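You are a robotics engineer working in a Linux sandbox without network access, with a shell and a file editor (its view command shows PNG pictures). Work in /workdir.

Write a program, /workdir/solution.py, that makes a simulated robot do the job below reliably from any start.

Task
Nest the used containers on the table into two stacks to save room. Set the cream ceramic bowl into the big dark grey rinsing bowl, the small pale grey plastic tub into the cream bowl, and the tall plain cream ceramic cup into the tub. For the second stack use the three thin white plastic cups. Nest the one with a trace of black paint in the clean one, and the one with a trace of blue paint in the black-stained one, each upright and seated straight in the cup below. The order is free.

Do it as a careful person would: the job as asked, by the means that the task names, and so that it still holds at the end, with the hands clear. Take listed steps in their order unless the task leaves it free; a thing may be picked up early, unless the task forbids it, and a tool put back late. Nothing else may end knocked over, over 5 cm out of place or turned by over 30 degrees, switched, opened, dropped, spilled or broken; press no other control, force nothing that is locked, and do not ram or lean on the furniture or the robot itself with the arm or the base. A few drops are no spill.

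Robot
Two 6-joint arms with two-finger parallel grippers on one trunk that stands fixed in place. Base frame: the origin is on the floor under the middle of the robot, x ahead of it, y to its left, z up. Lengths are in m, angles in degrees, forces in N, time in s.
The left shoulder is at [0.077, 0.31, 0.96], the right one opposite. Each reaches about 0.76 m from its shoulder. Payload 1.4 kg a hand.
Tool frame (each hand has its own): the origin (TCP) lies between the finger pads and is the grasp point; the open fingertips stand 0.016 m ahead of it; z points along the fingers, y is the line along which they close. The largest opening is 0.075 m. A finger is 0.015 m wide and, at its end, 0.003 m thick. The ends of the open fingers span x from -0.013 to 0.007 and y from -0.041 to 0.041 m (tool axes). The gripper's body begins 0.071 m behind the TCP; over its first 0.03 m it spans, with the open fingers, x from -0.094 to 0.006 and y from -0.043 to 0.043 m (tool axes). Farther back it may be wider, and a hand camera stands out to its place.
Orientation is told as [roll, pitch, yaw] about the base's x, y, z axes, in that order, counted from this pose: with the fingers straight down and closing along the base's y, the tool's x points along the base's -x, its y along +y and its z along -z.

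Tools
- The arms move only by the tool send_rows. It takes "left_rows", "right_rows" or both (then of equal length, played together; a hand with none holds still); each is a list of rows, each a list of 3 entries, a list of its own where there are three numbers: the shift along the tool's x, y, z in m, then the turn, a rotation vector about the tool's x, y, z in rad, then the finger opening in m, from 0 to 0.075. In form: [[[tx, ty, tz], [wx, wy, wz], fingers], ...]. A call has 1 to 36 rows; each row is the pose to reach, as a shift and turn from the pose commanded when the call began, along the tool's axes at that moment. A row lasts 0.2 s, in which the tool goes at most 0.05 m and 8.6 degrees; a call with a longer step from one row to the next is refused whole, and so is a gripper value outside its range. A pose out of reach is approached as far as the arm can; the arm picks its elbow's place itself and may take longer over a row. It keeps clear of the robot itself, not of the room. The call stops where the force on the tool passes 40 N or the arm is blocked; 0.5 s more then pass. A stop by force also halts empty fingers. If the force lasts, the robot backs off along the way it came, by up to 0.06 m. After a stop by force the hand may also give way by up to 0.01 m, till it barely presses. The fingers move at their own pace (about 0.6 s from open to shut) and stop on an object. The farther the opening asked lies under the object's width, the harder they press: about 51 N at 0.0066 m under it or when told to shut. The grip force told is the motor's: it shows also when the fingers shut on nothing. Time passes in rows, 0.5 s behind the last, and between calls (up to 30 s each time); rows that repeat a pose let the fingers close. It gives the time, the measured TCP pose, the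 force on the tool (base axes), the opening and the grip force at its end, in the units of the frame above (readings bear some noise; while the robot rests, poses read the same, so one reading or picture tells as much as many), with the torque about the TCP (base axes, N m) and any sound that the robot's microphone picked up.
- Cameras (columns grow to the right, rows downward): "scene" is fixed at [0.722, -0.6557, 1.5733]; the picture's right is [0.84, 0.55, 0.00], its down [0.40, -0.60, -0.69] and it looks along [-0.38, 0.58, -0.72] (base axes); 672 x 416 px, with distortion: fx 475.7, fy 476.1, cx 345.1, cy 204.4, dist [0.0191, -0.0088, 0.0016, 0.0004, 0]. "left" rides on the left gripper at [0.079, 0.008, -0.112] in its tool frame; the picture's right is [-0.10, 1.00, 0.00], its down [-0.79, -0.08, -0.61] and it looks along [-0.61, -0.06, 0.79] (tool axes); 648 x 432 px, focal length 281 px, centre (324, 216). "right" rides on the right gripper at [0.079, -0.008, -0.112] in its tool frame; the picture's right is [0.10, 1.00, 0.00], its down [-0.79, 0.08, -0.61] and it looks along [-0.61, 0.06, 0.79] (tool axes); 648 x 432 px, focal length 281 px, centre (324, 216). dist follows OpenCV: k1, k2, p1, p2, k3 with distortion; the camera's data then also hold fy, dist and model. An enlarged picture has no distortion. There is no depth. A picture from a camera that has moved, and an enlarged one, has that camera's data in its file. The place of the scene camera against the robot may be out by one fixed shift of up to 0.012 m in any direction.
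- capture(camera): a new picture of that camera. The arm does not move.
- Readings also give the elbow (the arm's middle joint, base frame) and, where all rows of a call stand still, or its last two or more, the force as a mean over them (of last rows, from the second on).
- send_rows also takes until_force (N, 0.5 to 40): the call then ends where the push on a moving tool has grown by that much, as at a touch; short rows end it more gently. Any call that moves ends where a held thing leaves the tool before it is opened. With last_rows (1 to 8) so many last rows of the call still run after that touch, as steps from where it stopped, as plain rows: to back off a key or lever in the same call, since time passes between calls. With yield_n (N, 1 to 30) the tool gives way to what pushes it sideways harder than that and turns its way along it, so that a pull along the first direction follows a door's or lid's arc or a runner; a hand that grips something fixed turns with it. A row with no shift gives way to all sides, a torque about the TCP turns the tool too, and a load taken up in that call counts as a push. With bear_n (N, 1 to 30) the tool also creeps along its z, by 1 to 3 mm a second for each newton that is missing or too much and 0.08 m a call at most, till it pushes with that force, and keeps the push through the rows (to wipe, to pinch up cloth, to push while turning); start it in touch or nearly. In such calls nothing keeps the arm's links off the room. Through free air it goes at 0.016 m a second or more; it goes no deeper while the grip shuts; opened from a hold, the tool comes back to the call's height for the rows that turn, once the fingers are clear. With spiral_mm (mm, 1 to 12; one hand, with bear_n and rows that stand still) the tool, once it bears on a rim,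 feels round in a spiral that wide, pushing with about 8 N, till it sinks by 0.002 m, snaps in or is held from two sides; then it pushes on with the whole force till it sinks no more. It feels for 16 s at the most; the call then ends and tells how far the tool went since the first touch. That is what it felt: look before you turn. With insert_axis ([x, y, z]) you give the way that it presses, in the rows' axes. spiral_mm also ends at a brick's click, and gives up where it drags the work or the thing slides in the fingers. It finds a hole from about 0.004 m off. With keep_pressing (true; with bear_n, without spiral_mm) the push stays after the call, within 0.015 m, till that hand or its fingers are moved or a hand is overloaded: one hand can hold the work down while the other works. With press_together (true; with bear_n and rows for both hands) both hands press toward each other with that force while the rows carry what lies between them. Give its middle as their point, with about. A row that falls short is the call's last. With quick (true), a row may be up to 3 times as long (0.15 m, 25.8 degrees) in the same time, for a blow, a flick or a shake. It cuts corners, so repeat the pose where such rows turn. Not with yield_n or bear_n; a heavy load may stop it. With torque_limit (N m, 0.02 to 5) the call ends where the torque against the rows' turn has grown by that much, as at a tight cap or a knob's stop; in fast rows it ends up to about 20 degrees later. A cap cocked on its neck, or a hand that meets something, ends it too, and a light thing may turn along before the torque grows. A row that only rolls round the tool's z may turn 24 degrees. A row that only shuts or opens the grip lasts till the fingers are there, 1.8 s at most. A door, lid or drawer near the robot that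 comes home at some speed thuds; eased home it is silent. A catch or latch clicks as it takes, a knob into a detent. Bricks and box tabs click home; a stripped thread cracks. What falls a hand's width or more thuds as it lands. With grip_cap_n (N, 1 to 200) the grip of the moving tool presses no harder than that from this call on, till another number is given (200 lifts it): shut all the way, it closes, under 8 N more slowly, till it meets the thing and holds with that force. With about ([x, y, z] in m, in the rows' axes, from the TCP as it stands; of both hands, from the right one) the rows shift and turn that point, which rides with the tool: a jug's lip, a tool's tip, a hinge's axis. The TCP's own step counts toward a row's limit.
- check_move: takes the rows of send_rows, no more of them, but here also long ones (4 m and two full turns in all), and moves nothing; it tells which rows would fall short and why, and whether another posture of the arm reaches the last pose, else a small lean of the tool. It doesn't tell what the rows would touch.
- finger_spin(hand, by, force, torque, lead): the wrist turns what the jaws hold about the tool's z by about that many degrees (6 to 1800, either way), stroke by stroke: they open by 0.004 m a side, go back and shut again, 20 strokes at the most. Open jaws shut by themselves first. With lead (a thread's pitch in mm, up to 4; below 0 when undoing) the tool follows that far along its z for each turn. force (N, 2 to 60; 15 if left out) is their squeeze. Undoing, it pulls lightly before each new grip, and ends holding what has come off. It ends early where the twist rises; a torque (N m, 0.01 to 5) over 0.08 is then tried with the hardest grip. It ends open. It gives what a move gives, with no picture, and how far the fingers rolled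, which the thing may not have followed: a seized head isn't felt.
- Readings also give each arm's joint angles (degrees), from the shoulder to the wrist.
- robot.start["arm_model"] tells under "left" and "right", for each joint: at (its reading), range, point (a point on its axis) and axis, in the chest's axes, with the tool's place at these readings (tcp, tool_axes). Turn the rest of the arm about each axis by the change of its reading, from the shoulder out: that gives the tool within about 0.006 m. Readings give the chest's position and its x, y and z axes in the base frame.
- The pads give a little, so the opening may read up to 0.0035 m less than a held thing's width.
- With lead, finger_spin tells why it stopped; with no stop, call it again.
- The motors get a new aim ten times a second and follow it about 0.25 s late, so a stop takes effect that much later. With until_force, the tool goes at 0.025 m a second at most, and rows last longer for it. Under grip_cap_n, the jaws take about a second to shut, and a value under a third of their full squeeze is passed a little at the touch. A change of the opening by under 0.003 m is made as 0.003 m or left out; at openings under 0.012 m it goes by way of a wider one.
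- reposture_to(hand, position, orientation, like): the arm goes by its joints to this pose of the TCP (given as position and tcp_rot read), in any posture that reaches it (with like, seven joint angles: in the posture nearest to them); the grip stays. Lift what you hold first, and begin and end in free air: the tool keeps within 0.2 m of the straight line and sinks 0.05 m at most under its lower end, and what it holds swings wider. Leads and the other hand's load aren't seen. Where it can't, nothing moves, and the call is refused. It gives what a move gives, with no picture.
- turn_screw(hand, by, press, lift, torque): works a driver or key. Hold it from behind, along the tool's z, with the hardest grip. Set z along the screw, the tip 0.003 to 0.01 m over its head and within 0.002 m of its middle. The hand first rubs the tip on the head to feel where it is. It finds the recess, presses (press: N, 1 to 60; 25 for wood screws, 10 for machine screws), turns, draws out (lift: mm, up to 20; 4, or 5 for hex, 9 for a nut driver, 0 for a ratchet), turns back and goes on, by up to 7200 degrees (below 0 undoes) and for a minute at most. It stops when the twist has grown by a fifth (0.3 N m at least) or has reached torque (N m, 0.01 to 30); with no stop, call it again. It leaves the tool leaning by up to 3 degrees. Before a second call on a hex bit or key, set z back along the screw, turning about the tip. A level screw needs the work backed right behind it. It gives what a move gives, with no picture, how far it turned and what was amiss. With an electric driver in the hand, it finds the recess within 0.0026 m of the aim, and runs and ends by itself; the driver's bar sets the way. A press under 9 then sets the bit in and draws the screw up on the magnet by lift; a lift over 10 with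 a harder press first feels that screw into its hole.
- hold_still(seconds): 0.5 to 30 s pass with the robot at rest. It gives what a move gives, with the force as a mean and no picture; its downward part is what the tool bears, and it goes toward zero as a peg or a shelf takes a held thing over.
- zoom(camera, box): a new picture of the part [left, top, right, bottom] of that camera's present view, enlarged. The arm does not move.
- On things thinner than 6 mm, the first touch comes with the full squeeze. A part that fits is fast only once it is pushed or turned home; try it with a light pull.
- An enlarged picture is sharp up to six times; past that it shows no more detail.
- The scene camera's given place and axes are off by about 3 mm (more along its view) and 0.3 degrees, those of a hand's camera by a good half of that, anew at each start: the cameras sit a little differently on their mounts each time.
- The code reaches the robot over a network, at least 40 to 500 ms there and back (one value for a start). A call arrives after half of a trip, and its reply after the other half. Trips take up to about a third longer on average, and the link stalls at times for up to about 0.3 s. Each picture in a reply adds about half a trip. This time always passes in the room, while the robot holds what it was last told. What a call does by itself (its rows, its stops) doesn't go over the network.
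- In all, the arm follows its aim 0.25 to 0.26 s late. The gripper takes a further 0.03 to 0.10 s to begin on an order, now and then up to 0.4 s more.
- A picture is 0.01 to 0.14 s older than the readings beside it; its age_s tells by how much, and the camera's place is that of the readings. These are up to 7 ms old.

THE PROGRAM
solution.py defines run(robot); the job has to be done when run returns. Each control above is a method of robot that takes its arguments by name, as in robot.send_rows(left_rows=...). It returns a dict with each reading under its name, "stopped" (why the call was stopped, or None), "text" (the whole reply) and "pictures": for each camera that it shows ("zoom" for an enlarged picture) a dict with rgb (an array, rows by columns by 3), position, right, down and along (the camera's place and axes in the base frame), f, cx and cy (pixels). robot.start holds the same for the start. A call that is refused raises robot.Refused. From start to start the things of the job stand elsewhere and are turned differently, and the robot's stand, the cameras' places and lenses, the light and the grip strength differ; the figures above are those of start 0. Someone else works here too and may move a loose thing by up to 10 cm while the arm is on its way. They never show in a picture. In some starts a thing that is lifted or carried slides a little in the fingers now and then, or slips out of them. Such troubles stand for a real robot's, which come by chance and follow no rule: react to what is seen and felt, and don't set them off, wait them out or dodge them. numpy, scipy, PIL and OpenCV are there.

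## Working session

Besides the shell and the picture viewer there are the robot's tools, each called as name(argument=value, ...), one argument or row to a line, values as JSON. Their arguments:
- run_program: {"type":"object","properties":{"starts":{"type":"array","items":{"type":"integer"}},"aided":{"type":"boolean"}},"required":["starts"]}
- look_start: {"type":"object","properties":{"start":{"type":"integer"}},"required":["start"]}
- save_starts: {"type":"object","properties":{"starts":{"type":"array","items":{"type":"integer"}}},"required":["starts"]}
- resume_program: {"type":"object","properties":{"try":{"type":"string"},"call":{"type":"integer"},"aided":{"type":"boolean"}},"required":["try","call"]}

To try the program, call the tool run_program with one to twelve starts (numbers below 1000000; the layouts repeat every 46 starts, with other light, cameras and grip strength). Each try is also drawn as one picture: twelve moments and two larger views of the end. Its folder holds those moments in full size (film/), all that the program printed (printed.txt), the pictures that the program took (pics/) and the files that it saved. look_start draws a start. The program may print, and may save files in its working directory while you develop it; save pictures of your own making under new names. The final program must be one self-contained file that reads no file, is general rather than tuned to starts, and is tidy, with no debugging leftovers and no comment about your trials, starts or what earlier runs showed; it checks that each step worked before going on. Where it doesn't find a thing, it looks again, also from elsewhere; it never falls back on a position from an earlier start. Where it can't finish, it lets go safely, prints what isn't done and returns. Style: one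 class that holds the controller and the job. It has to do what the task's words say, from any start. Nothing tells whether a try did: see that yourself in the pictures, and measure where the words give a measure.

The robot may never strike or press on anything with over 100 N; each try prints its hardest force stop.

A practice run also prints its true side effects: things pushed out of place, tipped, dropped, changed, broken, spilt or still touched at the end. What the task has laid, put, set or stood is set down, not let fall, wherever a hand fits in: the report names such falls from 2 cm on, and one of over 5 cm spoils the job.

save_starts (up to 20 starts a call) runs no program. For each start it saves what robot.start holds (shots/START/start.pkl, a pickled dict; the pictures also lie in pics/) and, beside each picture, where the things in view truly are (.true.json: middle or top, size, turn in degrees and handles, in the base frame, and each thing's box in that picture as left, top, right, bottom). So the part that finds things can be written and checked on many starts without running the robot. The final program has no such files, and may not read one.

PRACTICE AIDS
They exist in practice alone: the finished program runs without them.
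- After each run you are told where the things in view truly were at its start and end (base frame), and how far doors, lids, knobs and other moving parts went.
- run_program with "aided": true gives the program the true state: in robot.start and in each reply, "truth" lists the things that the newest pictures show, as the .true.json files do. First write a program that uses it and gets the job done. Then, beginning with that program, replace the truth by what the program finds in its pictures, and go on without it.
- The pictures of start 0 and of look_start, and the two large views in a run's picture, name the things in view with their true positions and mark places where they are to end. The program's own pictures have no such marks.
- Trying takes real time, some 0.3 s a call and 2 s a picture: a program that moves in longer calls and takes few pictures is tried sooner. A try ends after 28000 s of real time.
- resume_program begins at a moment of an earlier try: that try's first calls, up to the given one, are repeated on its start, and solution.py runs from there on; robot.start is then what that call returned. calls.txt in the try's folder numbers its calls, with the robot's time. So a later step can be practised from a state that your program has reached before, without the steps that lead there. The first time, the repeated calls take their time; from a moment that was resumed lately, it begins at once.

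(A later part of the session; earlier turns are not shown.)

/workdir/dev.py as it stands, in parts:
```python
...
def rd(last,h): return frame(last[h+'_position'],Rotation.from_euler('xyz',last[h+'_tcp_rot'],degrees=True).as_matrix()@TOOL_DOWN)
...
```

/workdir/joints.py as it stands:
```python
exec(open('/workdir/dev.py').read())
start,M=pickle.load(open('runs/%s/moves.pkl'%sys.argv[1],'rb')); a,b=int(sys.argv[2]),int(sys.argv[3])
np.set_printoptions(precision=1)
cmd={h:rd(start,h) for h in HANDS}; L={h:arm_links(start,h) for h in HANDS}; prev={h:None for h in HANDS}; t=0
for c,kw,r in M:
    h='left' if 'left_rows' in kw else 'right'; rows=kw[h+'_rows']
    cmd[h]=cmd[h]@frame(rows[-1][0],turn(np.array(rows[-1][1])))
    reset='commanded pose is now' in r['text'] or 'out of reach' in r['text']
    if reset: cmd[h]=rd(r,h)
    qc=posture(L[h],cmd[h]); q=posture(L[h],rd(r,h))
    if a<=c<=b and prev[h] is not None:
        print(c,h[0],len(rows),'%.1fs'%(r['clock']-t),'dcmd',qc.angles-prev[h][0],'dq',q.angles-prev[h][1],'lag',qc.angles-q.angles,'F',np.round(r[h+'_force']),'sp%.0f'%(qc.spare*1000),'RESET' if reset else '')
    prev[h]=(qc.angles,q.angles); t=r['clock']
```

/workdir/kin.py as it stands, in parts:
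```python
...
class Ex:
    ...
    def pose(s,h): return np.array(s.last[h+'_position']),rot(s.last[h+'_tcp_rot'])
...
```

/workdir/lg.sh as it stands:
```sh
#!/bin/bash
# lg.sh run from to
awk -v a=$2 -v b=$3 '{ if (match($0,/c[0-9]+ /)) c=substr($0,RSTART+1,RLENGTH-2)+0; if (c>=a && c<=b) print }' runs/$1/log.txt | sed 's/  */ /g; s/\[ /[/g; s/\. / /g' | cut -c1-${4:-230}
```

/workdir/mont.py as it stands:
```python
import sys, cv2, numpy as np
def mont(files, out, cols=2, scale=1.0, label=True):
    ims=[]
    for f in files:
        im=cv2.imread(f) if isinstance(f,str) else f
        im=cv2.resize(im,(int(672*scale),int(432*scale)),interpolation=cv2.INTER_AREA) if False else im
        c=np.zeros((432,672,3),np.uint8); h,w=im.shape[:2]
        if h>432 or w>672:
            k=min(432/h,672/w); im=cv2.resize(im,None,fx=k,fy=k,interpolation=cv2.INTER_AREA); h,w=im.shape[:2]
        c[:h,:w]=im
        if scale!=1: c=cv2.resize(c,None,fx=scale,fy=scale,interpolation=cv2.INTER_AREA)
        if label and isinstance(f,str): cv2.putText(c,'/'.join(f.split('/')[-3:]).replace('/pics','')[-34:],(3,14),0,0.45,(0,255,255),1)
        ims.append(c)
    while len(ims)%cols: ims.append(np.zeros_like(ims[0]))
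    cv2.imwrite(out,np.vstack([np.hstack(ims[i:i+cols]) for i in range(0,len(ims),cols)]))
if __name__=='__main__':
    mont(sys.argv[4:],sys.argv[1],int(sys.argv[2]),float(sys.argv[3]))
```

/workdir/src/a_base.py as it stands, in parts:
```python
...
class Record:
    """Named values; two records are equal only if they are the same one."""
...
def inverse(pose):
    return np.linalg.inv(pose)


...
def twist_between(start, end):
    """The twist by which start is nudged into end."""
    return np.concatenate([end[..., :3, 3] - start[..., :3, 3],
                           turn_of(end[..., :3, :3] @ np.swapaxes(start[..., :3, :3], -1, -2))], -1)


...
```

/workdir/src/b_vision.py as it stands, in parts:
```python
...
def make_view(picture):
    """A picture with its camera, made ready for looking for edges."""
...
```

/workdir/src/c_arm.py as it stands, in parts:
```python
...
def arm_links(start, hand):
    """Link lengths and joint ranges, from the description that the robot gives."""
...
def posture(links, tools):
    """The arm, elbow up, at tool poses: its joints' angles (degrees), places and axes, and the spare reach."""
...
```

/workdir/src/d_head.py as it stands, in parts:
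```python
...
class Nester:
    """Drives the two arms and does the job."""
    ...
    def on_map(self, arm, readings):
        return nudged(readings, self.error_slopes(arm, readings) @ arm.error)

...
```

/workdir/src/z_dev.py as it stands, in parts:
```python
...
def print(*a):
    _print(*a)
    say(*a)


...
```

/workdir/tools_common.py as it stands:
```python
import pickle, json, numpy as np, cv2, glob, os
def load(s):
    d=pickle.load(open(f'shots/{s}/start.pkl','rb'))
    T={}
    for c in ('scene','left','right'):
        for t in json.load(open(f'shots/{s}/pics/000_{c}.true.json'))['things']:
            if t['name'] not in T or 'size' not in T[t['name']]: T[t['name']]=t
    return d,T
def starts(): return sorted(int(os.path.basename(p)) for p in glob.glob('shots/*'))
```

```bash
cd /workdir && ./lg.sh 012_start9 165 200; echo ------; ./lg.sh 012_start10 150 200; cat dev.py; ls runs/012_start9 | head -30
```

```text
c167 t229 l place:1274 sup0.59/750 d[-1.1 -0.3 -0 ] [0.1 -0.3 -0.3] w22.0 g0 F[-8 0 -4.] tub@[511 46.] z0.777 t1 y-107 bowl@[511 46.] z0.762 t0 y-151
 c167 seat [1 -1 14.6 1.3 73 ] F [-8 0 -4.]
PLAN mug True ('right', 70, -1, (1.0, 0), 6.51)
c172 t242 r grasp:1199 sup0.61/138 d[-5 -2.5 1.3] [-0.3 -0.7 -0 ] w55.1 g0 F[0 -1 2.] 
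 place mug True 0.62/138 [0.7 0.2 -0.1]
c178 t250 r grasp:1202 sup0.49/52 d[-1.2 0.5 1.1] [0.1 0.2 0 ] w55.1 g0 F[2 0 -3.] 
 place mug True 0.83/55 [11.3 0 1.6]
c181 t253 r grasp:1206 sup0.80/59 d[-0.8 0.3 1.6] [-0.1 -0.1 0 ] w55.1 g1 F[-8 0 3.] 
 place mug True 0.80/58 [-0.1 -0.1 -0.2]
 c181 grasp [-3.2 0.5 -0.3] F [-8 0 3.]
c185 t260 r advance:1404 sup0.00/0 d[0 0 -0.] [0 0 -0.] w10.1 g59 F[7 2 -4.] | grip0.75/50 [-2.4 5.5 2.8] [2.6 -6.1 0.3] lean1.7 z0.7637 mug@[741 -166.] z0.760 t2 y0
c189 t267 r place:1254 sup0.31/95 d[0 0 -0.] [0 0 -0.] w9.7 g59 F[0 -1 1.] | grip0.65/50 [0 0.9 1.8] [1.1 -0.7 -0.6] lean3.2 z0.8805 mug@[470 -59.] z0.878 t4 y27 clean@[542 -129.] z0.753 t84 y-106 black@[511 -121.] z0.756 t84 y-98
 place tub None 0.00/0 [0 0 0.]
c192 t271 r place:1256 sup0.00/0 d[0 0 -0.] [0 0 -0.] w9.7 g59 F[-3 -3 -2.] | grip0.69/50 [-0.1 0.1 0.1] [0.1 0 -0 ] lean0.3 z0.8641 mug@[511 43.] z0.861 t1 y27
 place tub None 0.00/0 [0 0 0.]
c195 t274 r place:1259 sup0.00/0 d[0 0 -0.] [0 0 -0.] w9.7 g58 F[1 0 0.] | grip0.68/51 [-0.1 0.1 -0.1] [-0.3 -0.2 -0.1] lean0.2 z0.8496 mug@[512 45.] z0.847 t1 y27
 place tub None 0.00/0 [0 0 0.]
 c196 entry [0.2 1.2 60.4] F [-1 0 -0.]
 c197 down [0.8 -0.6 -1 ] F [-5 -2 -1.]
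 c198 down [0.9 0.2 1 ] F [-4 -2 0.]
 c199 down [0.2 0.8 -0.7] F [3 2 -2.]
 c200 down [0.1 0.5 0.5] F [1 -1 1.]
------
 c150 down [-0.4 0.4 2 ] F [3 -4 -0.]
 c151 down [1.7 -1.8 3.6] F [8 -8 0.]
 c152 down [1.2 -1.8 3.7] F [-2 2 -1.]
 c153 down [0.2 -1.4 3.7] F [0 -2 1.]
c154 t211 l place:1270 sup0.64/632 d[-0.3 -1.2 0 ] [-0.1 0 -0 ] w3.1 g51 F[0 -2 1.] | grip0.67/125 [0.1 -0.1 -0.5] [0.2 0.1 -1.4] lean0.9 z0.7865 tub@[504 -23.] z0.785 t1 y-122
 place bowl True 0.60/137 [-0.9 1.6 1.8]
 c155 touch [1.6 8.5] F [5 -4 1.]
 c156 touch [3 5.5] F [1 -1 0.]
 c157 touch [1.3 4.2] F [1 -0 1.]
 c158 touch [1.5 2.7] F [-1 2 2.]
c162 t222 l place:1274 sup0.63/844 d[0.7 0.6 -0.5] [-0 0.1 0 ] w28.9 g0 F[1 -0 -2.] tub@[503 -22.] z0.775 t4 y-123
 c162 seat [4.7 -1.1 14.8 4.1 74.5] F [1 -0 -2.]
PLAN mug True ('left', 60, 1, (1.0, 0), 3.25)
c165 t227 l grasp:1199 sup0.81/140 d[-4.9 0.2 -0.6] [0.1 -0.1 -0.3] w45.9 g0 F[1 -1 3.] 
 place mug True 0.81/140 [0.3 -0.3 -0.2]
 !! call 168 stopped in row 2 (left hand): the force on the tool passed its limit at 40 N (the readings are from after the stop); the commanded pose is now the measured one []
Setback: the left hand was stopped in row 2 (left hand): the force on the tool passed its limit at 40 N (the readings are from after the stop); the commanded pose is now the measured one.
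 at c168 t232
PLAN mug True ('left', 60, -1, (1.0, 0), 3.61)
c171 t237 l grasp:1199 sup0.16/205 d[0 -0 0.] [-0 0 0.] w45.9 g0 F[13 -6 0.] mug@[709 -18.] z0.750 t0 y-37
 place mug False 0.19/143 [0 0 0.]
Setback: the mug is no longer where it was.
 at c171 t237
c172 t237 l search_views:1101 sup0.16/34 d[0.2 -0 0 ] [-0 0 0.] w45.9 g0 F[13 -6 0.] 
c176 t242 l search_views:1103 sup0.63/317 d[-0.2 0.3 0.9] [0.2 0.2 0.4] w45.9 g0 F[-0 -1 0.] 
 regain c176 ['mug'] [709 -21 838.] lean 1
PLAN mug True ('left', 60, -1, (1.0, 0), 3.44)
c179 t246 l grasp:1199 sup0.69/202 d[-0.5 2.5 -1 ] [0.4 0.2 -0.1] w45.9 g0 F[-7 3 -1.] 
 place mug True 0.81/143 [-0.3 0.2 0.1]
 !! call 183 stopped in row 3 (left hand): the force on the tool passed its limit at 40 N (the readings are from after the stop); the commanded pose is now the measured one []
Setback: the left hand was stopped in row 3 (left hand): the force on the tool passed its limit at 40 N (the readings are from after the stop); the commanded pose is now the measured one.
 at c183 t252
PLAN mug True ('left', 60, -1, (1.0, 0), 3.43)
c187 t257 l grasp:1199 sup0.14/162 d[0 -0.1 0 ] [-0 -0 -0.] w45.9 g0 F[12 -4 1.] mug@[707 -17.] z0.750 t0 y-38
 place mug False 0.17/139 [0 0 0.]
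Setback: the mug is no longer where it was.
 at c187 t257
c188 t257 l search_views:1101 sup0.08/25 d[0.1 -0.2 0 ] [-0 -0 -0.] w45.9 g0 F[12 -4 1.] 
c192 t263 l search_views:1103 sup0.61/208 d[1 -0.2 2.2] [-0.2 -0 -0.3] w45.9 g0 F[-1 1 1.] 
 regain c192 ['mug'] [706 -20 839.] lean 1
PLAN mug True ('left', 60, -1, (1.0, 0), 3.21)
c195 t267 l grasp:1199 sup0.68/217 d[-1.6 2.1 -2.4] [0.5 0.2 -0.2] w45.9 g0 F[3 -2 -2.] 
 place mug True 0.78/145 [-0.2 0.2 0.1]
c198 t270 l grasp:1202 sup0.23/88 d[0 -0.1 0 ] [-0 -0 0.] w45.9 g0 F[-14 7 1.] 
 place mug False 0.27/67 [0 0 0.]
Setback: the mug is no longer where it was.
 at c198 t270
 !! call 199 stopped in row 4 (left hand): the force on the tool passed its limit at 40 N (the readings are from after the stop); the commanded pose is now the measured one []
Traceback (most recent call last):
 File "solution.py", line 1454, in run
 self.advance(named[step[0]], named[step[1]])
 ~~~~~~~~~~~~^^^^^^^^^^^^^^^^^^^^^^^^^^^^^^^^
 File "solution.py", line 1402, in advance
 self.grasp(plan, thing)
 ~~~~~~~~~~^^^^^^^^^^^^^
 File "solution.py", line 1202, in grasp
 self.confirm(arm, thing)
 ~~~~~~~~~~~~^^^^^^^^^^^^
 File "solution.py", line 968, in confirm
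 self.give_up_place(self.base_of(thing), "is no longer where it was")
 ~~~~~~~~~~~~~~~~~~^^^^^^^^^^^^^^^^^^^^^^^^^^^^^^^^^^^^^^^^^^^^^^^^^^
 File "solution.py", line 1028, in give_up_place
 raise Setback(f"the {thing.name} {why}")
<run_path>.Setback: the mug is no longer where it was

During handling of the above exception, another exception occurred:

Traceback (most recent call last):
 File "solution.py", line 1595, in run
 dev.run()
 ~~~~~~~^^
 File "solution.py", line 1458, in run
 self.recover()
 ~~~~~~~~~~~~^^
 File "solution.py", line 1531, in recover
 Nester.recover(self)
 ~~~~~~~~~~~~~~^^^^^^
 File "solution.py", line 1418, in recover
 self.rise(arm, wanted)
 ~~~~~~~~~^^^^^^^^^^^^^
 File "solution.py", line 838, in rise
 self.follow(arm, [goal], GENTLE)
 ~~~~~~~~~~~^^^^^^^^^^^^^^^^^^^^^
 File "solution.py", line 764, in follow
 while not self.send(arm, paced(np.concatenate([[self.reading(arm)], readings]), *pace)):
 ~~~~~~~~~^^^^^^^^^^^^^^^^^^^^^^^^^^^^^^^^^^^^^^^^^^^^^^^^^^^^^^^^^^^^^^^^^^^^
 File "solution.py", line 756, in send
 raise Setback(f"the {arm.hand} hand was {stopped}")
<run_path>.Setback: the left hand was stopped in row 4 (left hand): the force on the tool passed its limit at 40 N (the readings are from after the stop); the commanded pose is now the measured one

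CRASH <run_path>.Setback: the left hand was stopped in row 4 (left hand): the force on the tool passed its limit at 40 N (the readings are from after the stop); the commanded pose is now the measured one
END [('bowl', 2.3), ('tub', 4.1), ('black', 1.2), ('blue', 0.6)] truth [('bowl', 2), ('tub', 4), ('black', 1), ('blue', 1)]
END t273 calls 199 cpu 45
import sys,glob,json,os,pickle,time
sys.path.insert(0,'/workdir')
exec(''.join(open(f).read() for f in sorted(glob.glob('/workdir/src/[a-y]_*.py'))),globals())
from tools_common import load, starts
from mont import mont
np.set_printoptions(suppress=True,linewidth=200,precision=4)
KIND={'blank bowl':'bowl','grey rinsing bowl':'basin','shard tub':'tub','blank cup':'mug','black paint cup':'cup','mixing cup':'cup','blue paint cup':'cup'}
def true_bodies(T):
    out={}
    for n,k in KIND.items():
        if n in T:
            t=T[n]; out[n]=body(k,frame([*t['centre'][:2],t['foot_top_z'][0]+SHAPES[k].height],turn(UP*np.radians(t['yaw']))))
    return out
def pic(f):
    f=f[:-4] if f.endswith('.png') else f
    c=json.load(open(f+'.json')); c={k:(np.array(v) if isinstance(v,list) else v) for k,v in c.items()}
    c['rgb']=cv2.imread(f+'.png')[:,:,::-1].copy(); return c
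def draw(view,things,col=(0,0,255),im=None,others=()):
    im=np.ascontiguousarray(view.rgb[:,:,::-1].astype(np.uint8)) if im is None else im
    for t in things:
        p,_,_=outline(t,view.pose[:3,3],list(things)+list(others)); px=project(view,p); px=px[in_sight(view,px)]
        for x,y in px: cv2.circle(im,(int(round(x)),int(round(y))),1 if view.focal[0]>700 else 0,col,-1)
    return im
def rd(last,h): return frame(last[h+'_position'],Rotation.from_euler('xyz',last[h+'_tcp_rot'],degrees=True).as_matrix()@TOOL_DOWN)
def jac(start,h,q):
    m=start['arm_model'][h]; T=np.eye(4); cols=[]; Ts=[]
    for k in (0,1,3,4,5,6):
        ax=T[:3,:3]@np.array(m['axis'][k]); pt=apply(T,np.array(m['point'][k])); cols.append((ax,pt))
        T=motion(np.r_[0,0,0,ax*np.radians(q[k]-m['at'][k])],pt)@T
    p=apply(T,np.array(m['tcp']))
    return np.array([np.r_[np.cross(a,p-c),a] for a,c in cols]).T
def true_cam(v,bs,tool,rng=6):
    best=None
    for yaw in (-4,-2,0,2,4):
        m=motion(np.r_[0,0,0,0,0,np.radians(yaw)],tool[:3,3])
        parts=[outline(body(b.kind,m@b.pose),v.pose[:3,3],count=32) for b in bs]; p=np.concatenate([x[0] for x in parts]); tg=np.concatenate([x[1] for x in parts])
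        ok=in_sight(v,project(v,p)); p,tg=p[ok],tg[ok]
        if len(p)<10: continue
        for a in np.arange(-rng,rng+.1,1.5):
          for b in np.arange(-rng,rng+.1,1.5):
            m2=motion(np.r_[0,0,0,np.radians([a,b,0])],tool[:3,3])
            sh=box_points([-.012,-.006,0,.006,.012],[-.012,-.006,0,.006,.012],[-.008,0,.008])
            sc=sweep(v,apply(m2,p),tg,sh,4)
            if best is None or sc.max()>best[0]: best=(sc.max(),np.r_[sh[sc.argmax()],np.radians([a,b,yaw])])
    return fit(v,bs,np.array([.01,.01,.01,4,4,4]),twist=best[1],pivot=tool[:3,3],widths=(8,6,5,4,3,2,1.5,1,1))
calls.txt
film
film.png
log.pkl
log.txt
moves.pkl
pics
printed.txt
solution.py
v012.jpg
v015.jpg
v018.jpg
v021.jpg
v024.jpg
v029.jpg
v032.jpg
v036.jpg
v040.jpg
v043.jpg
v048.jpg
v055.jpg
v058.jpg
v062.jpg
v065.jpg
v069.jpg
v073.jpg
v076.jpg
v083.jpg
v093.jpg
v097.jpg
```

```bash
cd /workdir && sed -n 178,195p runs/012_start9/calls.txt | cut -c1-250; echo; sed -n 158,175p runs/012_start10/calls.txt | cut -c1-250
```

```text
178 249.6 s capture
179 251.5 s send_rows
180 253.4 s send_rows
181 253.5 s capture
182 256.0 s send_rows
183 257.8 s send_rows
184 259.7 s send_rows
185 259.8 s capture
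186 262.5 s send_rows
187 266.2 s send_rows
188 267.4 s send_rows
189 267.5 s capture
190 270.1 s send_rows
191 271.1 s send_rows
192 271.3 s capture
193 272.9 s send_rows
194 274.1 s send_rows
195 274.2 s capture

158 216.3 s send_rows
159 217.9 s send_rows
160 220.0 s send_rows
161 221.6 s send_rows
162 221.8 s capture
163 225.4 s send_rows
164 226.7 s send_rows
165 226.8 s capture
166 229.2 s send_rows
167 231.0 s send_rows
168 232.0 s send_rows
169 234.3 s send_rows
170 236.6 s send_rows
171 236.7 s capture
172 237.3 s capture
173 239.5 s send_rows
174 241.1 s send_rows
175 242.2 s send_rows
```

```bash
cd /workdir && python3 joints.py 012_start10 163 185; python3 mont.py pics/m.png 2 1 runs/012_start10/v165.jpg runs/012_start10/v171.jpg runs/012_start10/v179.jpg runs/012_start10/v198.jpg; ls runs/012_start10/film
```

```text
163 l 9 3.8s dcmd [-23.8  10.2   0.5 -48.3 -13.5   0.5] dq [-23.3   7.8   2.1 -48.5 -13.3   0.2] lag [-0.1  1.3 -1.6  0.2 -0.1  0.5] F [-8.  3. -0.] sp40 
164 l 3 1.3s dcmd [-0.3  3.8  1.8 -4.6  0.   0. ] dq [-0.2  3.7  0.7 -4.5  0.   0.2] lag [-0.2  1.4 -0.5  0.1 -0.1  0.3] F [ 1. -1.  3.] sp43 
166 l 5 2.5s dcmd [  0.8  22.1 -31.5  10.3   0.9   0.6] dq [  0.3  20.7 -30.9   6.7   0.3   0.6] lag [ 0.4  2.8 -1.2  3.7  0.5  0.2] F [-15.   7.   3.] sp5 
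167 l 5 1.8s dcmd [0.5 0.8 1.7 1.9 0.5 0.1] dq [0.4 0.8 0.9 1.4 0.8 0.7] lag [ 0.4  2.8 -0.3  4.2  0.2 -0.4] F [-10.   4.   2.] sp6 
168 l 3 1.0s dcmd [-0.4 -0.6  2.1 -2.9 -0.5  0.6] dq [ 0.   2.2  1.8  1.3 -0.3  0.1] lag [0. 0. 0. 0. 0. 0.] F [ 9. -3. -0.] sp8 RESET
169 l 8 2.3s dcmd [-0.  -5.2 -2.1  7.4 -0.   0. ] dq [-0.1 -7.1  0.1  6.2 -0.  -0. ] lag [ 0.1  1.9 -2.2  1.1  0.   0. ] F [-7.  3. -2.] sp6 
170 l 6 2.3s dcmd [ -1.9 -13.6  22.3  -5.  -25.5 -22.1] dq [ -1.5 -11.9  18.1  -2.4 -25.  -22. ] lag [-0.3  0.2  2.  -1.5 -0.5 -0.1] F [13. -6.  0.] sp31 
173 l 2 2.9s dcmd [-0.  -0.7 -4.2  4.8 -0.  -0. ] dq [-0.1 -1.7 -0.7  3.1 -0.  -0.1] lag [-0.2  1.3 -1.4  0.2 -0.4 -0. ] F [-3.  2. -2.] sp25 
174 l 5 1.6s dcmd [ -8.1 -17.3  28.3  -7.7  -6.3  -6.5] dq [ -8.2 -16.7  26.1  -7.1  -6.7  -6.2] lag [-0.1  0.7  0.8 -0.3 -0.1 -0.4] F [ 9. -3.  1.] sp78 
175 l 2 1.1s dcmd [ 0.1  1.1  4.7 -4.8  0.3 -0.3] dq [-0.   0.2  5.8 -5.5 -0.1 -0.4] lag [ 0.1  1.6 -0.2  0.4  0.3 -0.3] F [-0. -1.  0.] sp90 
177 l 4 3.1s dcmd [  8.5  16.1 -26.3   6.2   8.    8.3] dq [  8.2  15.7 -25.8   5.9   7.8   7.6] lag [ 0.4  2.  -0.7  0.7  0.5  0.3] F [-13.   5.  -1.] sp35 
178 l 2 1.0s dcmd [ 0.4  0.3 -0.5  0.4  0.4  0.5] dq [ 0.4  0.  -0.4  0.7  0.7  0.4] lag [ 0.3  2.3 -0.8  0.4  0.2  0.4] F [-7.  3. -1.] sp34 
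180 l 5 2.3s dcmd [  3.2  19.3 -26.5   5.5   2.3   2.8] dq [  3.2  18.5 -26.6   4.1   2.1   2.4] lag [ 0.3  3.1 -0.7  1.8  0.4  0.8] F [-14.   7.   2.] sp5 
181 l 4 1.5s dcmd [ 0.   0.   2.5 -0.3  0.2  0.3] dq [ 0.1  0.5  2.  -1.7  0.4  0.1] lag [ 0.2  2.6 -0.2  3.2  0.2  1. ] F [2. 0. 0.] sp6 
182 l 2 1.0s dcmd [-0.1 -0.1 -0.2  1.8 -0.2  0.2] dq [-0.1  1.2  0.5  2.9 -0.2  0.5] lag [ 0.1  1.3 -0.9  2.1  0.1  0.6] F [-4.  2. -0.] sp6 
183 l 5 1.1s dcmd [-0.1 -1.4  2.8 -2.5  0.2 -0.6] dq [ 0.  -0.1  1.9 -0.4  0.3  0. ] lag [0. 0. 0. 0. 0. 0.] F [15. -7. -4.] sp8 RESET
184 l 8 2.4s dcmd [ 0.  -4.5 -3.1  7.5 -0.   0. ] dq [-0.  -5.9 -0.2  5.8 -0.1 -0. ] lag [ 0.   1.4 -2.9  1.8  0.   0.1] F [-11.   5.  -1.] sp6 
185 l 3 1.7s dcmd [ -3.1 -14.8  24.2 -12.6  -2.8  -2.3] dq [ -3.  -13.7  21.9 -11.1  -2.6  -1.8] lag [-0.1  0.3 -0.6  0.2 -0.1 -0.5] F [13. -5.  0.] sp34 
00_0s.png
01_16s.png
02_36s.png
03_59s.png
04_78s.png
05_95s.png
06_114s.png
07_138s.png
08_163s.png
09_205s.png
10_242s.png
11_273s.png
```

View /workdir/pics/m.png

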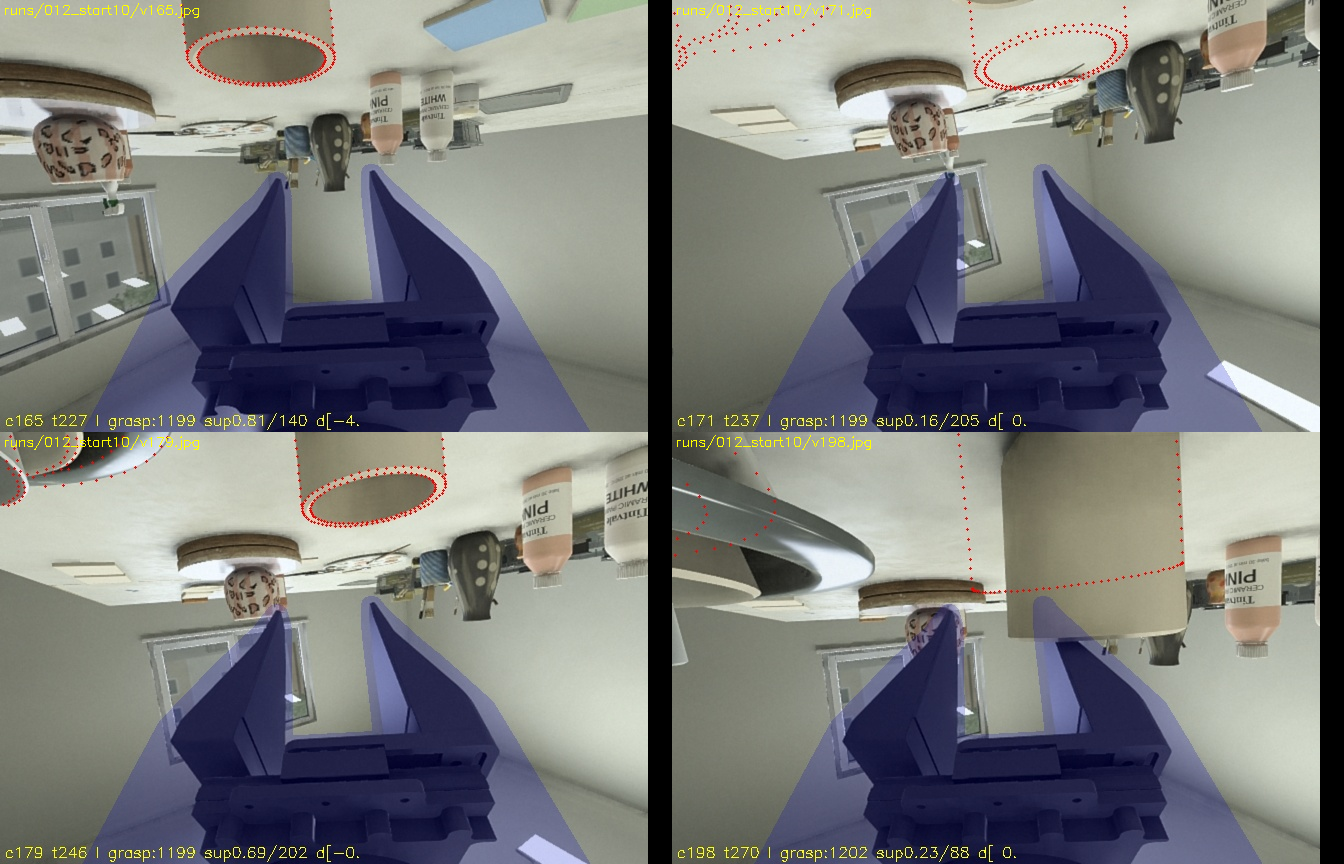

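View /workdir/runs/012_start10/film.png

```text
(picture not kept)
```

```bash
cd /workdir && cat > diag.py <<'E'
exec(open('/workdir/dev.py').read())
run=sys.argv[1]; calls=list(map(int,sys.argv[2:]))
L=pickle.load(open('runs/%s/log.pkl'%run,'rb')); start,M=pickle.load(open('runs/%s/moves.pkl'%run,'rb'))
np.set_printoptions(precision=1)
for e in L:
    if e['call'] in calls:
        h=e['hand']; v=make_view(e['picture']); st=e['state']
        reading=v.pose@inverse(st['mount']); r2=rd(e['last'],h)
        print(e['call'],'age',e['picture'].get('age_s'),'read',reading[:3,3]*1000,'vs last',twist_between(r2,reading)[:3]*1000,np.degrees(twist_between(r2,reading)[3:]),'joints',e['last'][h+'_joint angles'], 'model', posture(arm_links(start,h),reading).angles, 'err',np.degrees(st['error'][:6]),st['error'][6:9]*1000)
E
python3 diag.py 012_start10 162 165 171 172 176 179 187 188 192 195 198; python3 - <<'E'
import pickle
start,M=pickle.load(open('/workdir/runs/012_start10/moves.pkl','rb'))
for c,kw,r in M:
    if c in (166,167,168,170): print(c, r['text'],'\n')
print(start['arm_model']['left']['range'])
E
```

```text
162 age 0.02 read [437.6 -61.4 951. ] vs last [ 0.1  0.6 -0.1] [ 0. -0.  0.] joints [45.1, 40.5, 0.0, 58.6, 51.3, 92.9, -4.4] model [45.  40.3 59.  51.1 92.8 -4.4] err [ 0.  -0.1  0.5  7.2 -0.7  0.1] [27.2 -4.6  0.1]
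165 age 0.039 read [683.5  25.3 950.8] vs last [-0.3  0.8 -0.8] [ 0.1 -0.   0.1] joints [21.6, 51.9, 0.0, 61.5, -1.7, 79.6, -3.9] model [21.5 51.8 62.  -2.1 79.7 -4. ] err [ 0.  -0.1  0.6  7.2 -0.7  0.1] [27.3 -4.6  0.2]
171 age 0.042 read [652.8  -8.2 938.8] vs last [-0.5  1.3 -3.3] [0.1 0.3 0. ] joints [20.7, 56.6, 0.0, 51.4, 11.5, 55.4, -24.5] model [ 20.6  56.6  52.1  11.2  55.3 -24.6] err [ 0.  -0.1  0.7  7.2 -0.5  0.2] [26.3 -4.7  0.4]
172 age 0.028 read [653.   -8.3 939.2] vs last [-0.3  1.2 -2.9] [0.1 0.2 0. ] joints [20.7, 56.6, 0.0, 51.4, 11.5, 55.4, -24.5] model [ 20.6  56.6  52.   11.3  55.3 -24.6] err [ 0.  -0.1  0.7  7.2 -0.5  0.2] [26.3 -4.7  0.4]
176 age 0.018 read [609.9  85.1 943.1] vs last [-0.   1.  -0.6] [ 0.  -0.1  0.1] joints [12.4, 38.3, 0.0, 82.8, 1.9, 48.7, -31.1] model [ 12.3  38.3  83.    1.6  48.6 -31.1] err [ 0.  -0.1  0.7  7.2 -0.5  0.2] [26.3 -4.7  0.4]
179 age 0.032 read [648.8  -5.2 939.7] vs last [ 0.1  1.1 -0.7] [ 0.  -0.1  0. ] joints [20.9, 54.1, 0.0, 56.6, 8.6, 57.1, -23.1] model [ 20.8  54.   56.9   8.2  57.  -23.2] err [ 0.  -0.1  0.7  7.2 -0.7  0.2] [26.2 -4.8  0.6]
187 age 0.037 read [651.2  -9.9 946.3] vs last [-0.3  1.2 -2.2] [ 0.   0.1 -0. ] joints [21.2, 54.1, 0.0, 56.2, 7.0, 56.9, -22.6] model [ 21.1  54.1  56.6   6.6  56.9 -22.6] err [ 0.1 -0.   0.6  7.3 -0.6  0.2] [25.8 -4.9  0.7]
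188 age 0.046 read [651.2  -9.9 946.5] vs last [-0.3  1.2 -2. ] [ 0.   0.1 -0. ] joints [21.2, 54.1, 0.0, 56.2, 7.0, 56.9, -22.6] model [ 21.1  54.   56.6   6.6  56.8 -22.6] err [ 0.1 -0.   0.6  7.3 -0.6  0.2] [25.8 -4.9  0.7]
192 age 0.016 read [608.1  82.4 958.1] vs last [ 0.2  0.9 -0.8] [-0.  -0.   0.1] joints [13.0, 35.7, 0.0, 85.6, -1.8, 50.3, -28.8] model [ 12.9  35.7  85.8  -2.   50.2 -28.9] err [ 0.1 -0.   0.6  7.3 -0.6  0.2] [25.8 -4.9  0.7]
195 age 0.031 read [648.8  -6.  934.5] vs last [ 0.1  1.1 -1.2] [-0.1 -0.1  0. ] joints [20.8, 54.7, 0.0, 56.4, 8.2, 56.2, -23.3] model [ 20.7  54.8  56.7   7.9  56.2 -23.4] err [ 0.1  0.   0.5  7.4 -0.6  0.2] [25.9 -4.7  0.9]
198 age 0.046 read [671.9 -51.1 889. ] vs last [-1.8  1.8 -5.6] [0.4 0.8 0.1] joints [24.1, 71.8, 0.0, 34.0, 11.2, 59.0, -20.9] model [ 24.   71.7  34.9  11.3  59.  -20.9] err [ 0.1  0.2  0.3  7.5 -0.5  0.3] [25.4 -4.5  1.2]
166 clock: 229.2
left_position: [0.7337, 0.0009, 0.9249]
left_tcp_rot: [0.1, -72.1, -32.6]
left_force: [-15.1, 7.1, 3.2]
left_ft_torque: [0.0, 0.0, 0.03]
left_width: 0.0459
left_grip_force: 0.4
left_joint angles: [21.9, 72.6, 0.0, 30.7, 4.9, 80.0, -3.3]
left_elbow: [0.312, 0.199, 1.0392]
right_position: [0.1299, -0.5615, 1.0213]
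right_tcp_rot: [0.5, -5.1, -74.8]
right_force: [-1.4, 0.0, 0.0]
right_ft_torque: [0.0, -0.03, -0.03]
right_width: 0.0296
right_grip_force: 0.1
right_joint angles: [-75.3, 5.4, 0.0, 88.9, 80.7, 89.5, -0.5]
right_elbow: [0.0709, -0.343, 1.2228]
left joints allow a turn about the tool's z of: [110.0, -120.0]
chest position: [-0.0002, -0.0001, 0.9601]
chest axes: [[1.0, 0.0, 0.0001], [0.0, 1.0, 0.0], [-0.0001, 0.0, 1.0]] 

167 clock: 231.0
left_position: [0.7272, -0.0007, 0.9023]
left_tcp_rot: [-2.6, -69.0, -29.5]
left_force: [-10.2, 4.2, 2.0]
left_ft_torque: [-0.08, 0.09, 0.02]
left_width: 0.0459
left_grip_force: 0.1
left_joint angles: [22.3, 73.4, 0.0, 31.6, 6.3, 80.6, -2.6]
left_elbow: [0.3132, 0.196, 1.035]
right_position: [0.1299, -0.5615, 1.0213]
right_tcp_rot: [0.5, -5.1, -74.8]
right_force: [-0.9, -0.8, 0.2]
right_ft_torque: [-0.03, -0.02, 0.06]
right_width: 0.0296
right_grip_force: 0.2
right_joint angles: [-75.3, 5.4, 0.0, 88.9, 80.7, 89.5, -0.5]
right_elbow: [0.0709, -0.343, 1.2228]
left joints allow a turn about the tool's z of: [110.0, -120.0]
chest position: [-0.0002, -0.0001, 0.9601]
chest axes: [[1.0, 0.0, 0.0001], [0.0, 1.0, 0.0], [-0.0001, 0.0, 1.0]] 

168 clock: 232.0
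left_position: [0.7164, 0.0025, 0.8565]
left_tcp_rot: [-4.7, -63.7, -27.8]
left_force: [9.4, -3.4, -0.5]
left_ft_torque: [-0.02, 0.01, 0.01]
left_width: 0.0459
left_grip_force: 0.1
left_joint angles: [22.3, 75.5, 0.0, 33.5, 7.6, 80.4, -2.4]
left_elbow: [0.315, 0.1951, 1.0259]
right_position: [0.1296, -0.5617, 1.0214]
right_tcp_rot: [0.5, -5.1, -74.9]
right_force: [0.8, 0.1, -0.2]
right_ft_torque: [-0.02, 0.03, 0.02]
right_width: 0.0296
right_grip_force: 0.1
right_joint angles: [-75.4, 5.3, 0.0, 88.9, 80.7, 89.5, -0.5]
right_elbow: [0.0709, -0.343, 1.2228]
left joints allow a turn about the tool's z of: [110.0, -120.0]
chest position: [-0.0001, -0.0001, 0.9601]
chest axes: [[1.0, 0.0, 0.0], [0.0, 1.0, 0.0], [0.0, 0.0, 1.0]]
stops so far: 1, the hardest at 40 N
stopped in row 2 (left hand): the force on the tool passed its limit at 40 N (the readings are from after the stop); the commanded pose is now the measured one 

170 clock: 236.6
left_position: [0.6533, -0.0095, 0.9421]
left_tcp_rot: [14.5, -65.2, -75.1]
left_force: [13.1, -5.5, 0.5]
left_ft_torque: [0.07, 0.13, 0.07]
left_width: 0.0459
left_grip_force: 0.1
left_joint angles: [20.7, 56.6, 0.0, 51.4, 11.5, 55.4, -24.5]
left_elbow: [0.285, 0.2151, 1.105]
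right_position: [0.1299, -0.5616, 1.0213]
right_tcp_rot: [0.5, -5.1, -74.8]
right_force: [-0.3, 0.2, 0.7]
right_ft_torque: [-0.01, 0.01, 0.0]
right_width: 0.0296
right_grip_force: 0.0
right_joint angles: [-75.3, 5.4, 0.0, 88.9, 80.7, 89.5, -0.5]
right_elbow: [0.0709, -0.343, 1.2228]
left joints allow a turn about the tool's z of: [90.0, -140.0]
chest position: [-0.0001, -0.0001, 0.9601]
chest axes: [[1.0, 0.0, 0.0], [0.0, 1.0, 0.0], [0.0, 0.0, 1.0]]
stops so far: 1, the hardest at 40 N 

[[-148.0, 173.0], [-88.0, 118.0], [0.0, 0.0], [2.0, 175.0], [-88.0, 88.0], [2.0, 178.0], [-118.0, 118.0]]
```

```bash
cd /workdir && python3 mont.py pics/m.png 3 0.75 runs/012_start10/v171.jpg runs/012_start10/v172.jpg runs/012_start10/v176.jpg runs/012_start10/v187.jpg runs/012_start10/v188.jpg runs/012_start10/v195.jpg; grep -n "c17[12] \|c18[78] " runs/012_start10/log.txt | cut -c1-200; sed -n 168,173p runs/012_start10/calls.txt; ls runs/012_start10/pics | tail -30
```

```text
118:c171 t237 l grasp:1199 sup0.16/205 d[ 0. -0.  0.] [-0.  0.  0.] w45.9 g0 F[13. -6.  0.] mug@[709. -18.] z0.750 t0 y-37
121:  at c171 t237
122:c172 t237 l search_views:1101 sup0.16/34 d[ 0.2 -0.   0. ] [-0.  0.  0.] w45.9 g0 F[13. -6.  0.] 
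132:c187 t257 l grasp:1199 sup0.14/162 d[ 0.  -0.1  0. ] [-0. -0. -0.] w45.9 g0 F[12. -4.  1.] mug@[707. -17.] z0.750 t0 y-38
135:  at c187 t257
136:c188 t257 l search_views:1101 sup0.08/25 d[ 0.1 -0.2  0. ] [-0. -0. -0.] w45.9 g0 F[12. -4.  1.] 
168 232.0 s send_rows
169 234.3 s send_rows
170 236.6 s send_rows
171 236.7 s capture
172 237.3 s capture
173 239.5 s send_rows
167_left.json
167_left.png
171_left.json
171_left.png
174_left.json
174_left.png
182_left.json
182_left.png
191_left.json
191_left.png
194_left.json
194_left.png
201_left.json
201_left.png
202_left.json
202_left.png
207_left.json
207_left.png
210_left.json
210_left.png
219_left.json
219_left.png
220_left.json
220_left.png
224_left.json
224_left.png
227_left.json
227_left.png
231_left.json
231_left.png
```

View /workdir/pics/m.png

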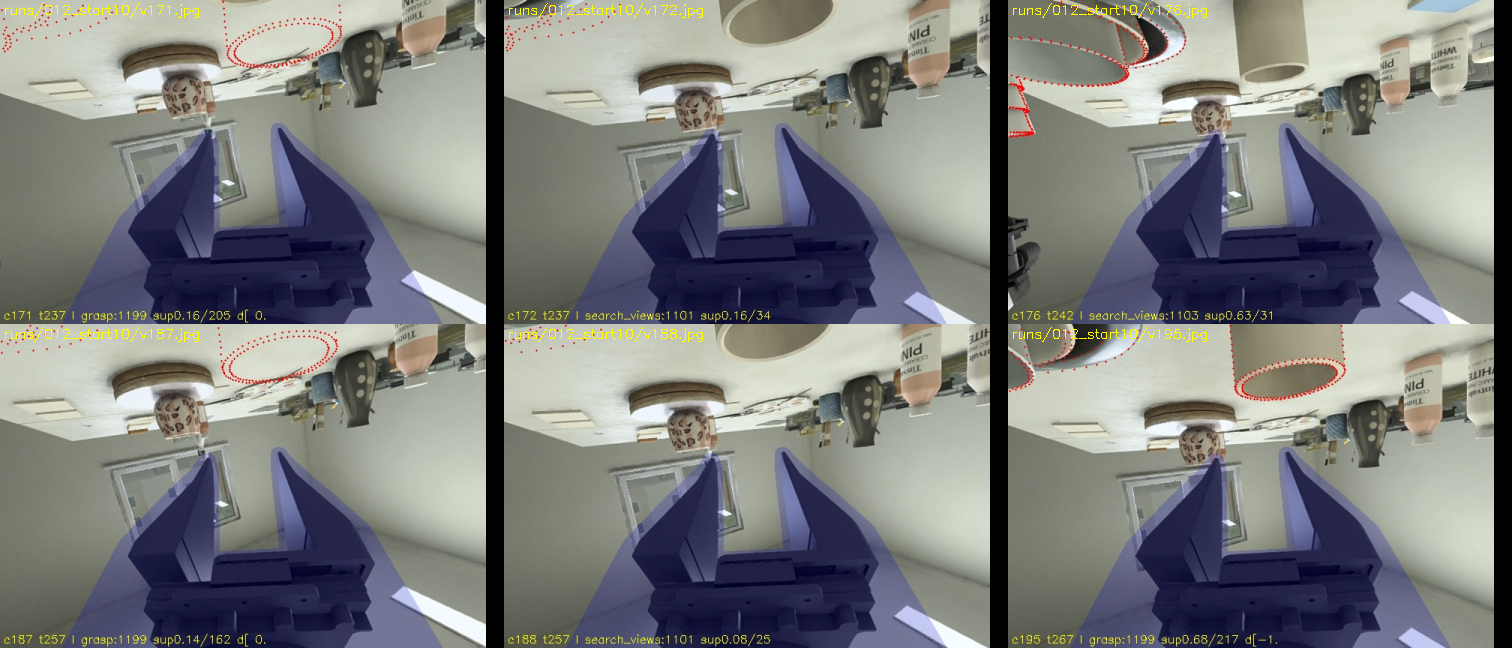

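```bash
cd /workdir && cat > solution.py <<'E'
import pickle
def run(robot):
    out=[]
    for k in range(24):
        r=robot.capture(camera='left')
        out.append((r.get('clock'),r['pictures']['left'],r['text'],{k:v for k,v in r.items() if k not in('pictures','text')}))
    r=robot.hold_still(seconds=1)
    print(r['text'][:600])
    pickle.dump(out,open('burst.pkl','wb'))
E
```

```text
(no output)
```

resume_program(
  try="012_start10",
  call=170,
  aided=true,
)

```text
start 10: the program ran to its end; ended at 244 s after 25 calls; force stops 1, the hardest at 40 N; side effects: none; picture: runs/013_start10/film.png
truly, at the start (base frame, m): blank bowl middle [0.426, 0.282, 0.778], turned -179.0 degrees; grey rinsing bowl middle [0.498, -0.018, 0.782], turned 7.0 degrees; shard tub middle [0.58, 0.2, 0.78], turned -90.0 degrees; blank cup middle [0.711, -0.02, 0.795], turned -38.0 degrees; black paint cup middle [0.358, -0.287, 0.778], turned 4.0 degrees; mixing cup middle [0.377, -0.196, 0.778], turned 92.0 degrees; blue paint cup middle [0.483, -0.359, 0.778], turned 30.0 degrees
truly, at the end (base frame, m): blank bowl middle [0.503, -0.021, 0.787], turned 140.0 degrees; grey rinsing bowl middle [0.499, -0.022, 0.782], turned 7.0 degrees; shard tub middle [0.503, -0.022, 0.805], turned -123.0 degrees; blank cup middle [0.709, -0.018, 0.795], turned -37.0 degrees; black paint cup middle [0.377, -0.197, 0.809], turned 19.0 degrees; mixing cup middle [0.377, -0.196, 0.778], turned 93.0 degrees; blue paint cup middle [0.377, -0.197, 0.842], turned 56.0 degrees; wooden stirring stick middle [0.7, 0.11, 0.754], turned 0.0 degrees; kitchen scale tare button middle [0.668, 0.169, 0.769], slid to -0.0 (shut 0.0, open 0.002); kitchen scale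 middle [0.75, 0.23, 0.759], turned -86.0 degrees; lid middle [1.07, -0.09, 0.893], turned -70.0 degrees; blank tile middle [0.45, -0.65, 0.754], turned -90.0 degrees; paint bottle middle [1.07, -0.09, 0.824], turned -70.0 degrees
truly, parts that move: lilac turntable turns from 0 (shut) to 360 (open) degrees: -0 at the start, -0 to -0 on the way, -0 at the end; kitchen scale tare button slides from 0 (shut) to 2 (open) mm: -0 at the start, -0 to -0 on the way, -0 at the end
clock: 243.6
left_position: [0.6513, -0.0086, 0.9368]
left_tcp_rot: [13.1, -64.7, -73.8]
left_force: [9.8, -4.2, 0.8]
left_mean force: [9.81, -3.95, 0.65]
left_ft_torque: [0.02, 0.06, 0.05]
left_width: 0.0459
left_grip_force: 0.0
left_joint angles: [20.7, 56.6, 0.0, 52.3, 11.5, 55.3, -24.5]
left_elbow: [0.2852, 0.2149, 1.105]
right_position: [0.1298, -0.5616, 1.0213]
right_tcp_rot: [0.5, -5.1, -74.8]
right_force: [0.9, 0.4, 0.0]
right_mean force: [-0.07, -0.05, -0.11]
right_ft_torque: [0.03, -0.02, 0.02]
right_width: 0.0296
right_grip_force: 0.1
right_joint angles: [-75.3, 5.4, 0.0, 88.9, 80.7
```

```bash
cd /workdir && cat > burst.py <<'E'
exec(open('/workdir/dev.py').read())
out=pickle.load(open('runs/%s/burst.pkl'%sys.argv[1],'rb'))
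print(out[0][2][:900]); print(out[0][3].keys())
ims=[]
for t,p,txt,r in out:
    print(t,p['age_s'],np.round(np.array(p['position'])*1000,1),np.round(p['along'],3))
    ims.append(p['rgb'][:200,250:480,::-1])
cv2.imwrite('pics/m.png',np.vstack([np.hstack(ims[k:k+6]) for k in range(0,24,6)]))
E
python3 burst.py 013_start10
```

```text
taken
dict_keys(['stopped', 'taken', 'truth'])
None 0.042 [598.3 114.5 913.4] [ 0.386 -0.896  0.222]
None 0.025 [598.5 114.4 913.8] [ 0.385 -0.896  0.222]
None 0.022 [598.5 114.4 913.8] [ 0.385 -0.896  0.222]
None 0.041 [598.5 114.4 913.9] [ 0.385 -0.896  0.223]
None 0.038 [598.4 114.4 913.8] [ 0.385 -0.896  0.222]
None 0.024 [597.1 114.7 911.6] [ 0.387 -0.896  0.217]
None 0.021 [597.1 114.8 911.5] [ 0.387 -0.896  0.217]
None 0.04 [597.1 114.8 911.5] [ 0.387 -0.896  0.217]
None 0.037 [597.1 114.8 911.5] [ 0.387 -0.896  0.217]
None 0.023 [597.1 114.8 911.5] [ 0.387 -0.896  0.217]
None 0.043 [597.1 114.8 911.5] [ 0.387 -0.896  0.217]
None 0.039 [597.1 114.8 911.5] [ 0.387 -0.896  0.217]
None 0.035 [597.1 114.8 911.5] [ 0.387 -0.896  0.217]
None 0.022 [597.1 114.9 911.5] [ 0.387 -0.896  0.217]
None 0.041 [597.1 114.9 911.5] [ 0.387 -0.896  0.217]
None 0.038 [597.1 114.9 911.5] [ 0.387 -0.896  0.217]
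None 0.044 [597.1 114.9 911.5] [ 0.387 -0.896  0.217]
None 0.03 [597.  114.9 911.5] [ 0.387 -0.896  0.217]
None 0.017 [597.  114.9 911.5] [ 0.387 -0.896  0.217]
None 0.047 [597.  114.9 911.5] [ 0.387 -0.896  0.217]
None 0.033 [597.  115.  911.5] [ 0.387 -0.896  0.217]
None 0.029 [597.  115.  911.5] [ 0.387 -0.896  0.217]
None 0.026 [597.  115.  911.5] [ 0.387 -0.896  0.217]
None 0.045 [597.  115.  911.5] [ 0.387 -0.896  0.217]
```

View /workdir/pics/m.png

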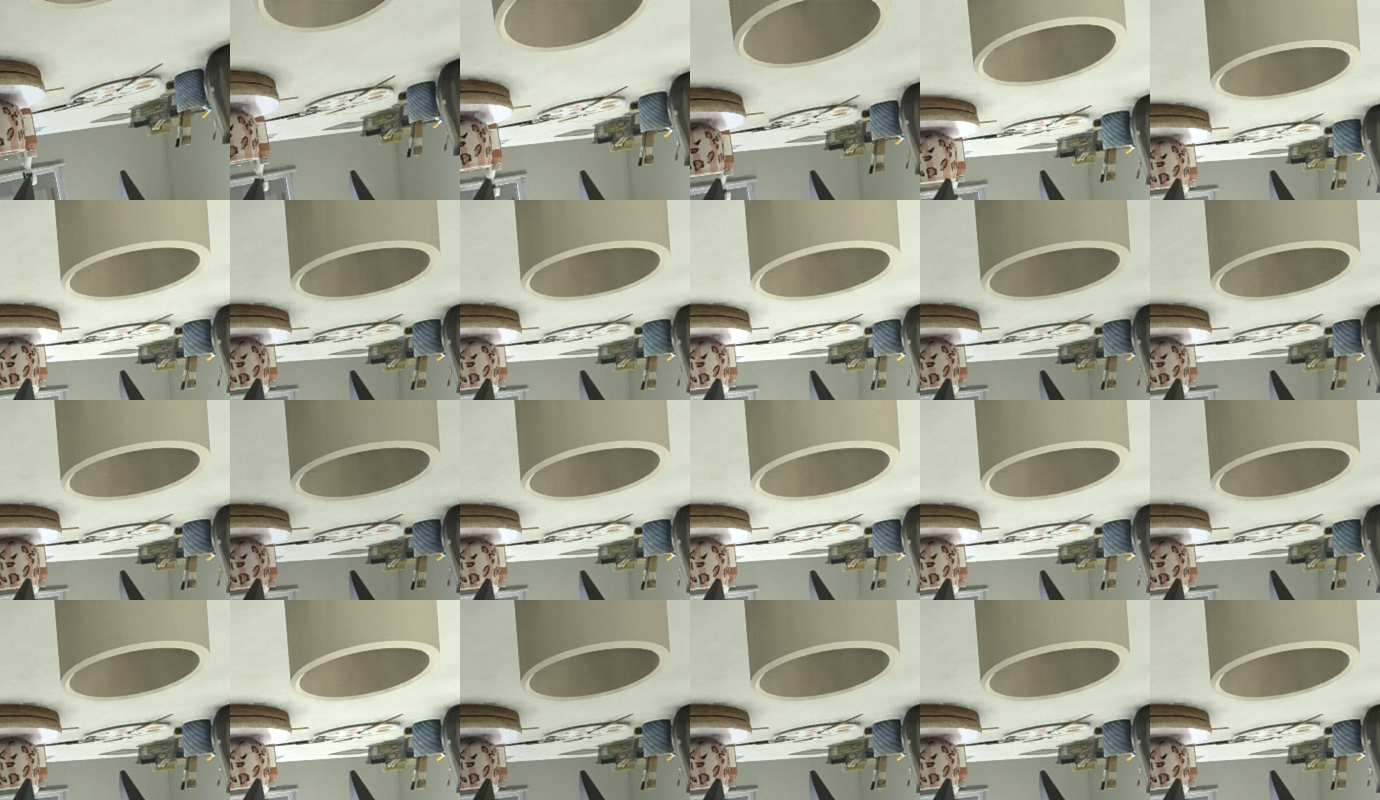

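```bash
cd /workdir && cat > spare.py <<'E'
exec(open('/workdir/dev.py').read())
import re
np.set_printoptions(precision=1)
class Fake:
    def __init__(s,d): s.start=d
for run in sys.argv[1:]:
    L=pickle.load(open('runs/%s/log.pkl'%run,'rb')); start,M=pickle.load(open('runs/%s/moves.pkl'%run,'rb'))
    lines={int(m.group(1)):m.group(0) for m in re.finditer(r'^c(\d+) .*',open('runs/%s/log.txt'%run).read(),re.M)}
    n=Nester.__new__(Nester); print(run); last={}
    for e in L:
        h=e['hand']; st=e['state']; v=e['picture']
        arm=Record(hand=h,links=arm_links(start,h),error=st['error'],seen_at=st['seen_at'])
        r=rd(e['last'],h); m=n.on_map(arm,r); last[h]=st['error']
        a,b=posture(arm.links,r),posture(arm.links,m)
        if min(a.spare,b.spare)<0.03:
            print('  read%3.0f map%4.0f'%(a.spare*1000,b.spare*1000),re.sub(' +',' ',lines[e['call']])[:110])
    for h in last: print('  ',h,np.degrees(last[h][:6]),last[h][6:9]*1000)
E
python3 spare.py 009_start0 011_start1 011_start2 011_start7 012_start6 012_start8 012_start9 012_start10
```

```text
Traceback (most recent call last):
  File "/workdir/spare.py", line 7, in <module>
    L=pickle.load(open('runs/%s/log.pkl'%run,'rb')); start,M=pickle.load(open('runs/%s/moves.pkl'%run,'rb'))
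                                                                         ~~~~^^^^^^^^^^^^^^^^^^^^^^^^^^^^^^
FileNotFoundError: [Errno 2] No such file or directory: 'runs/009_start0/moves.pkl'
```

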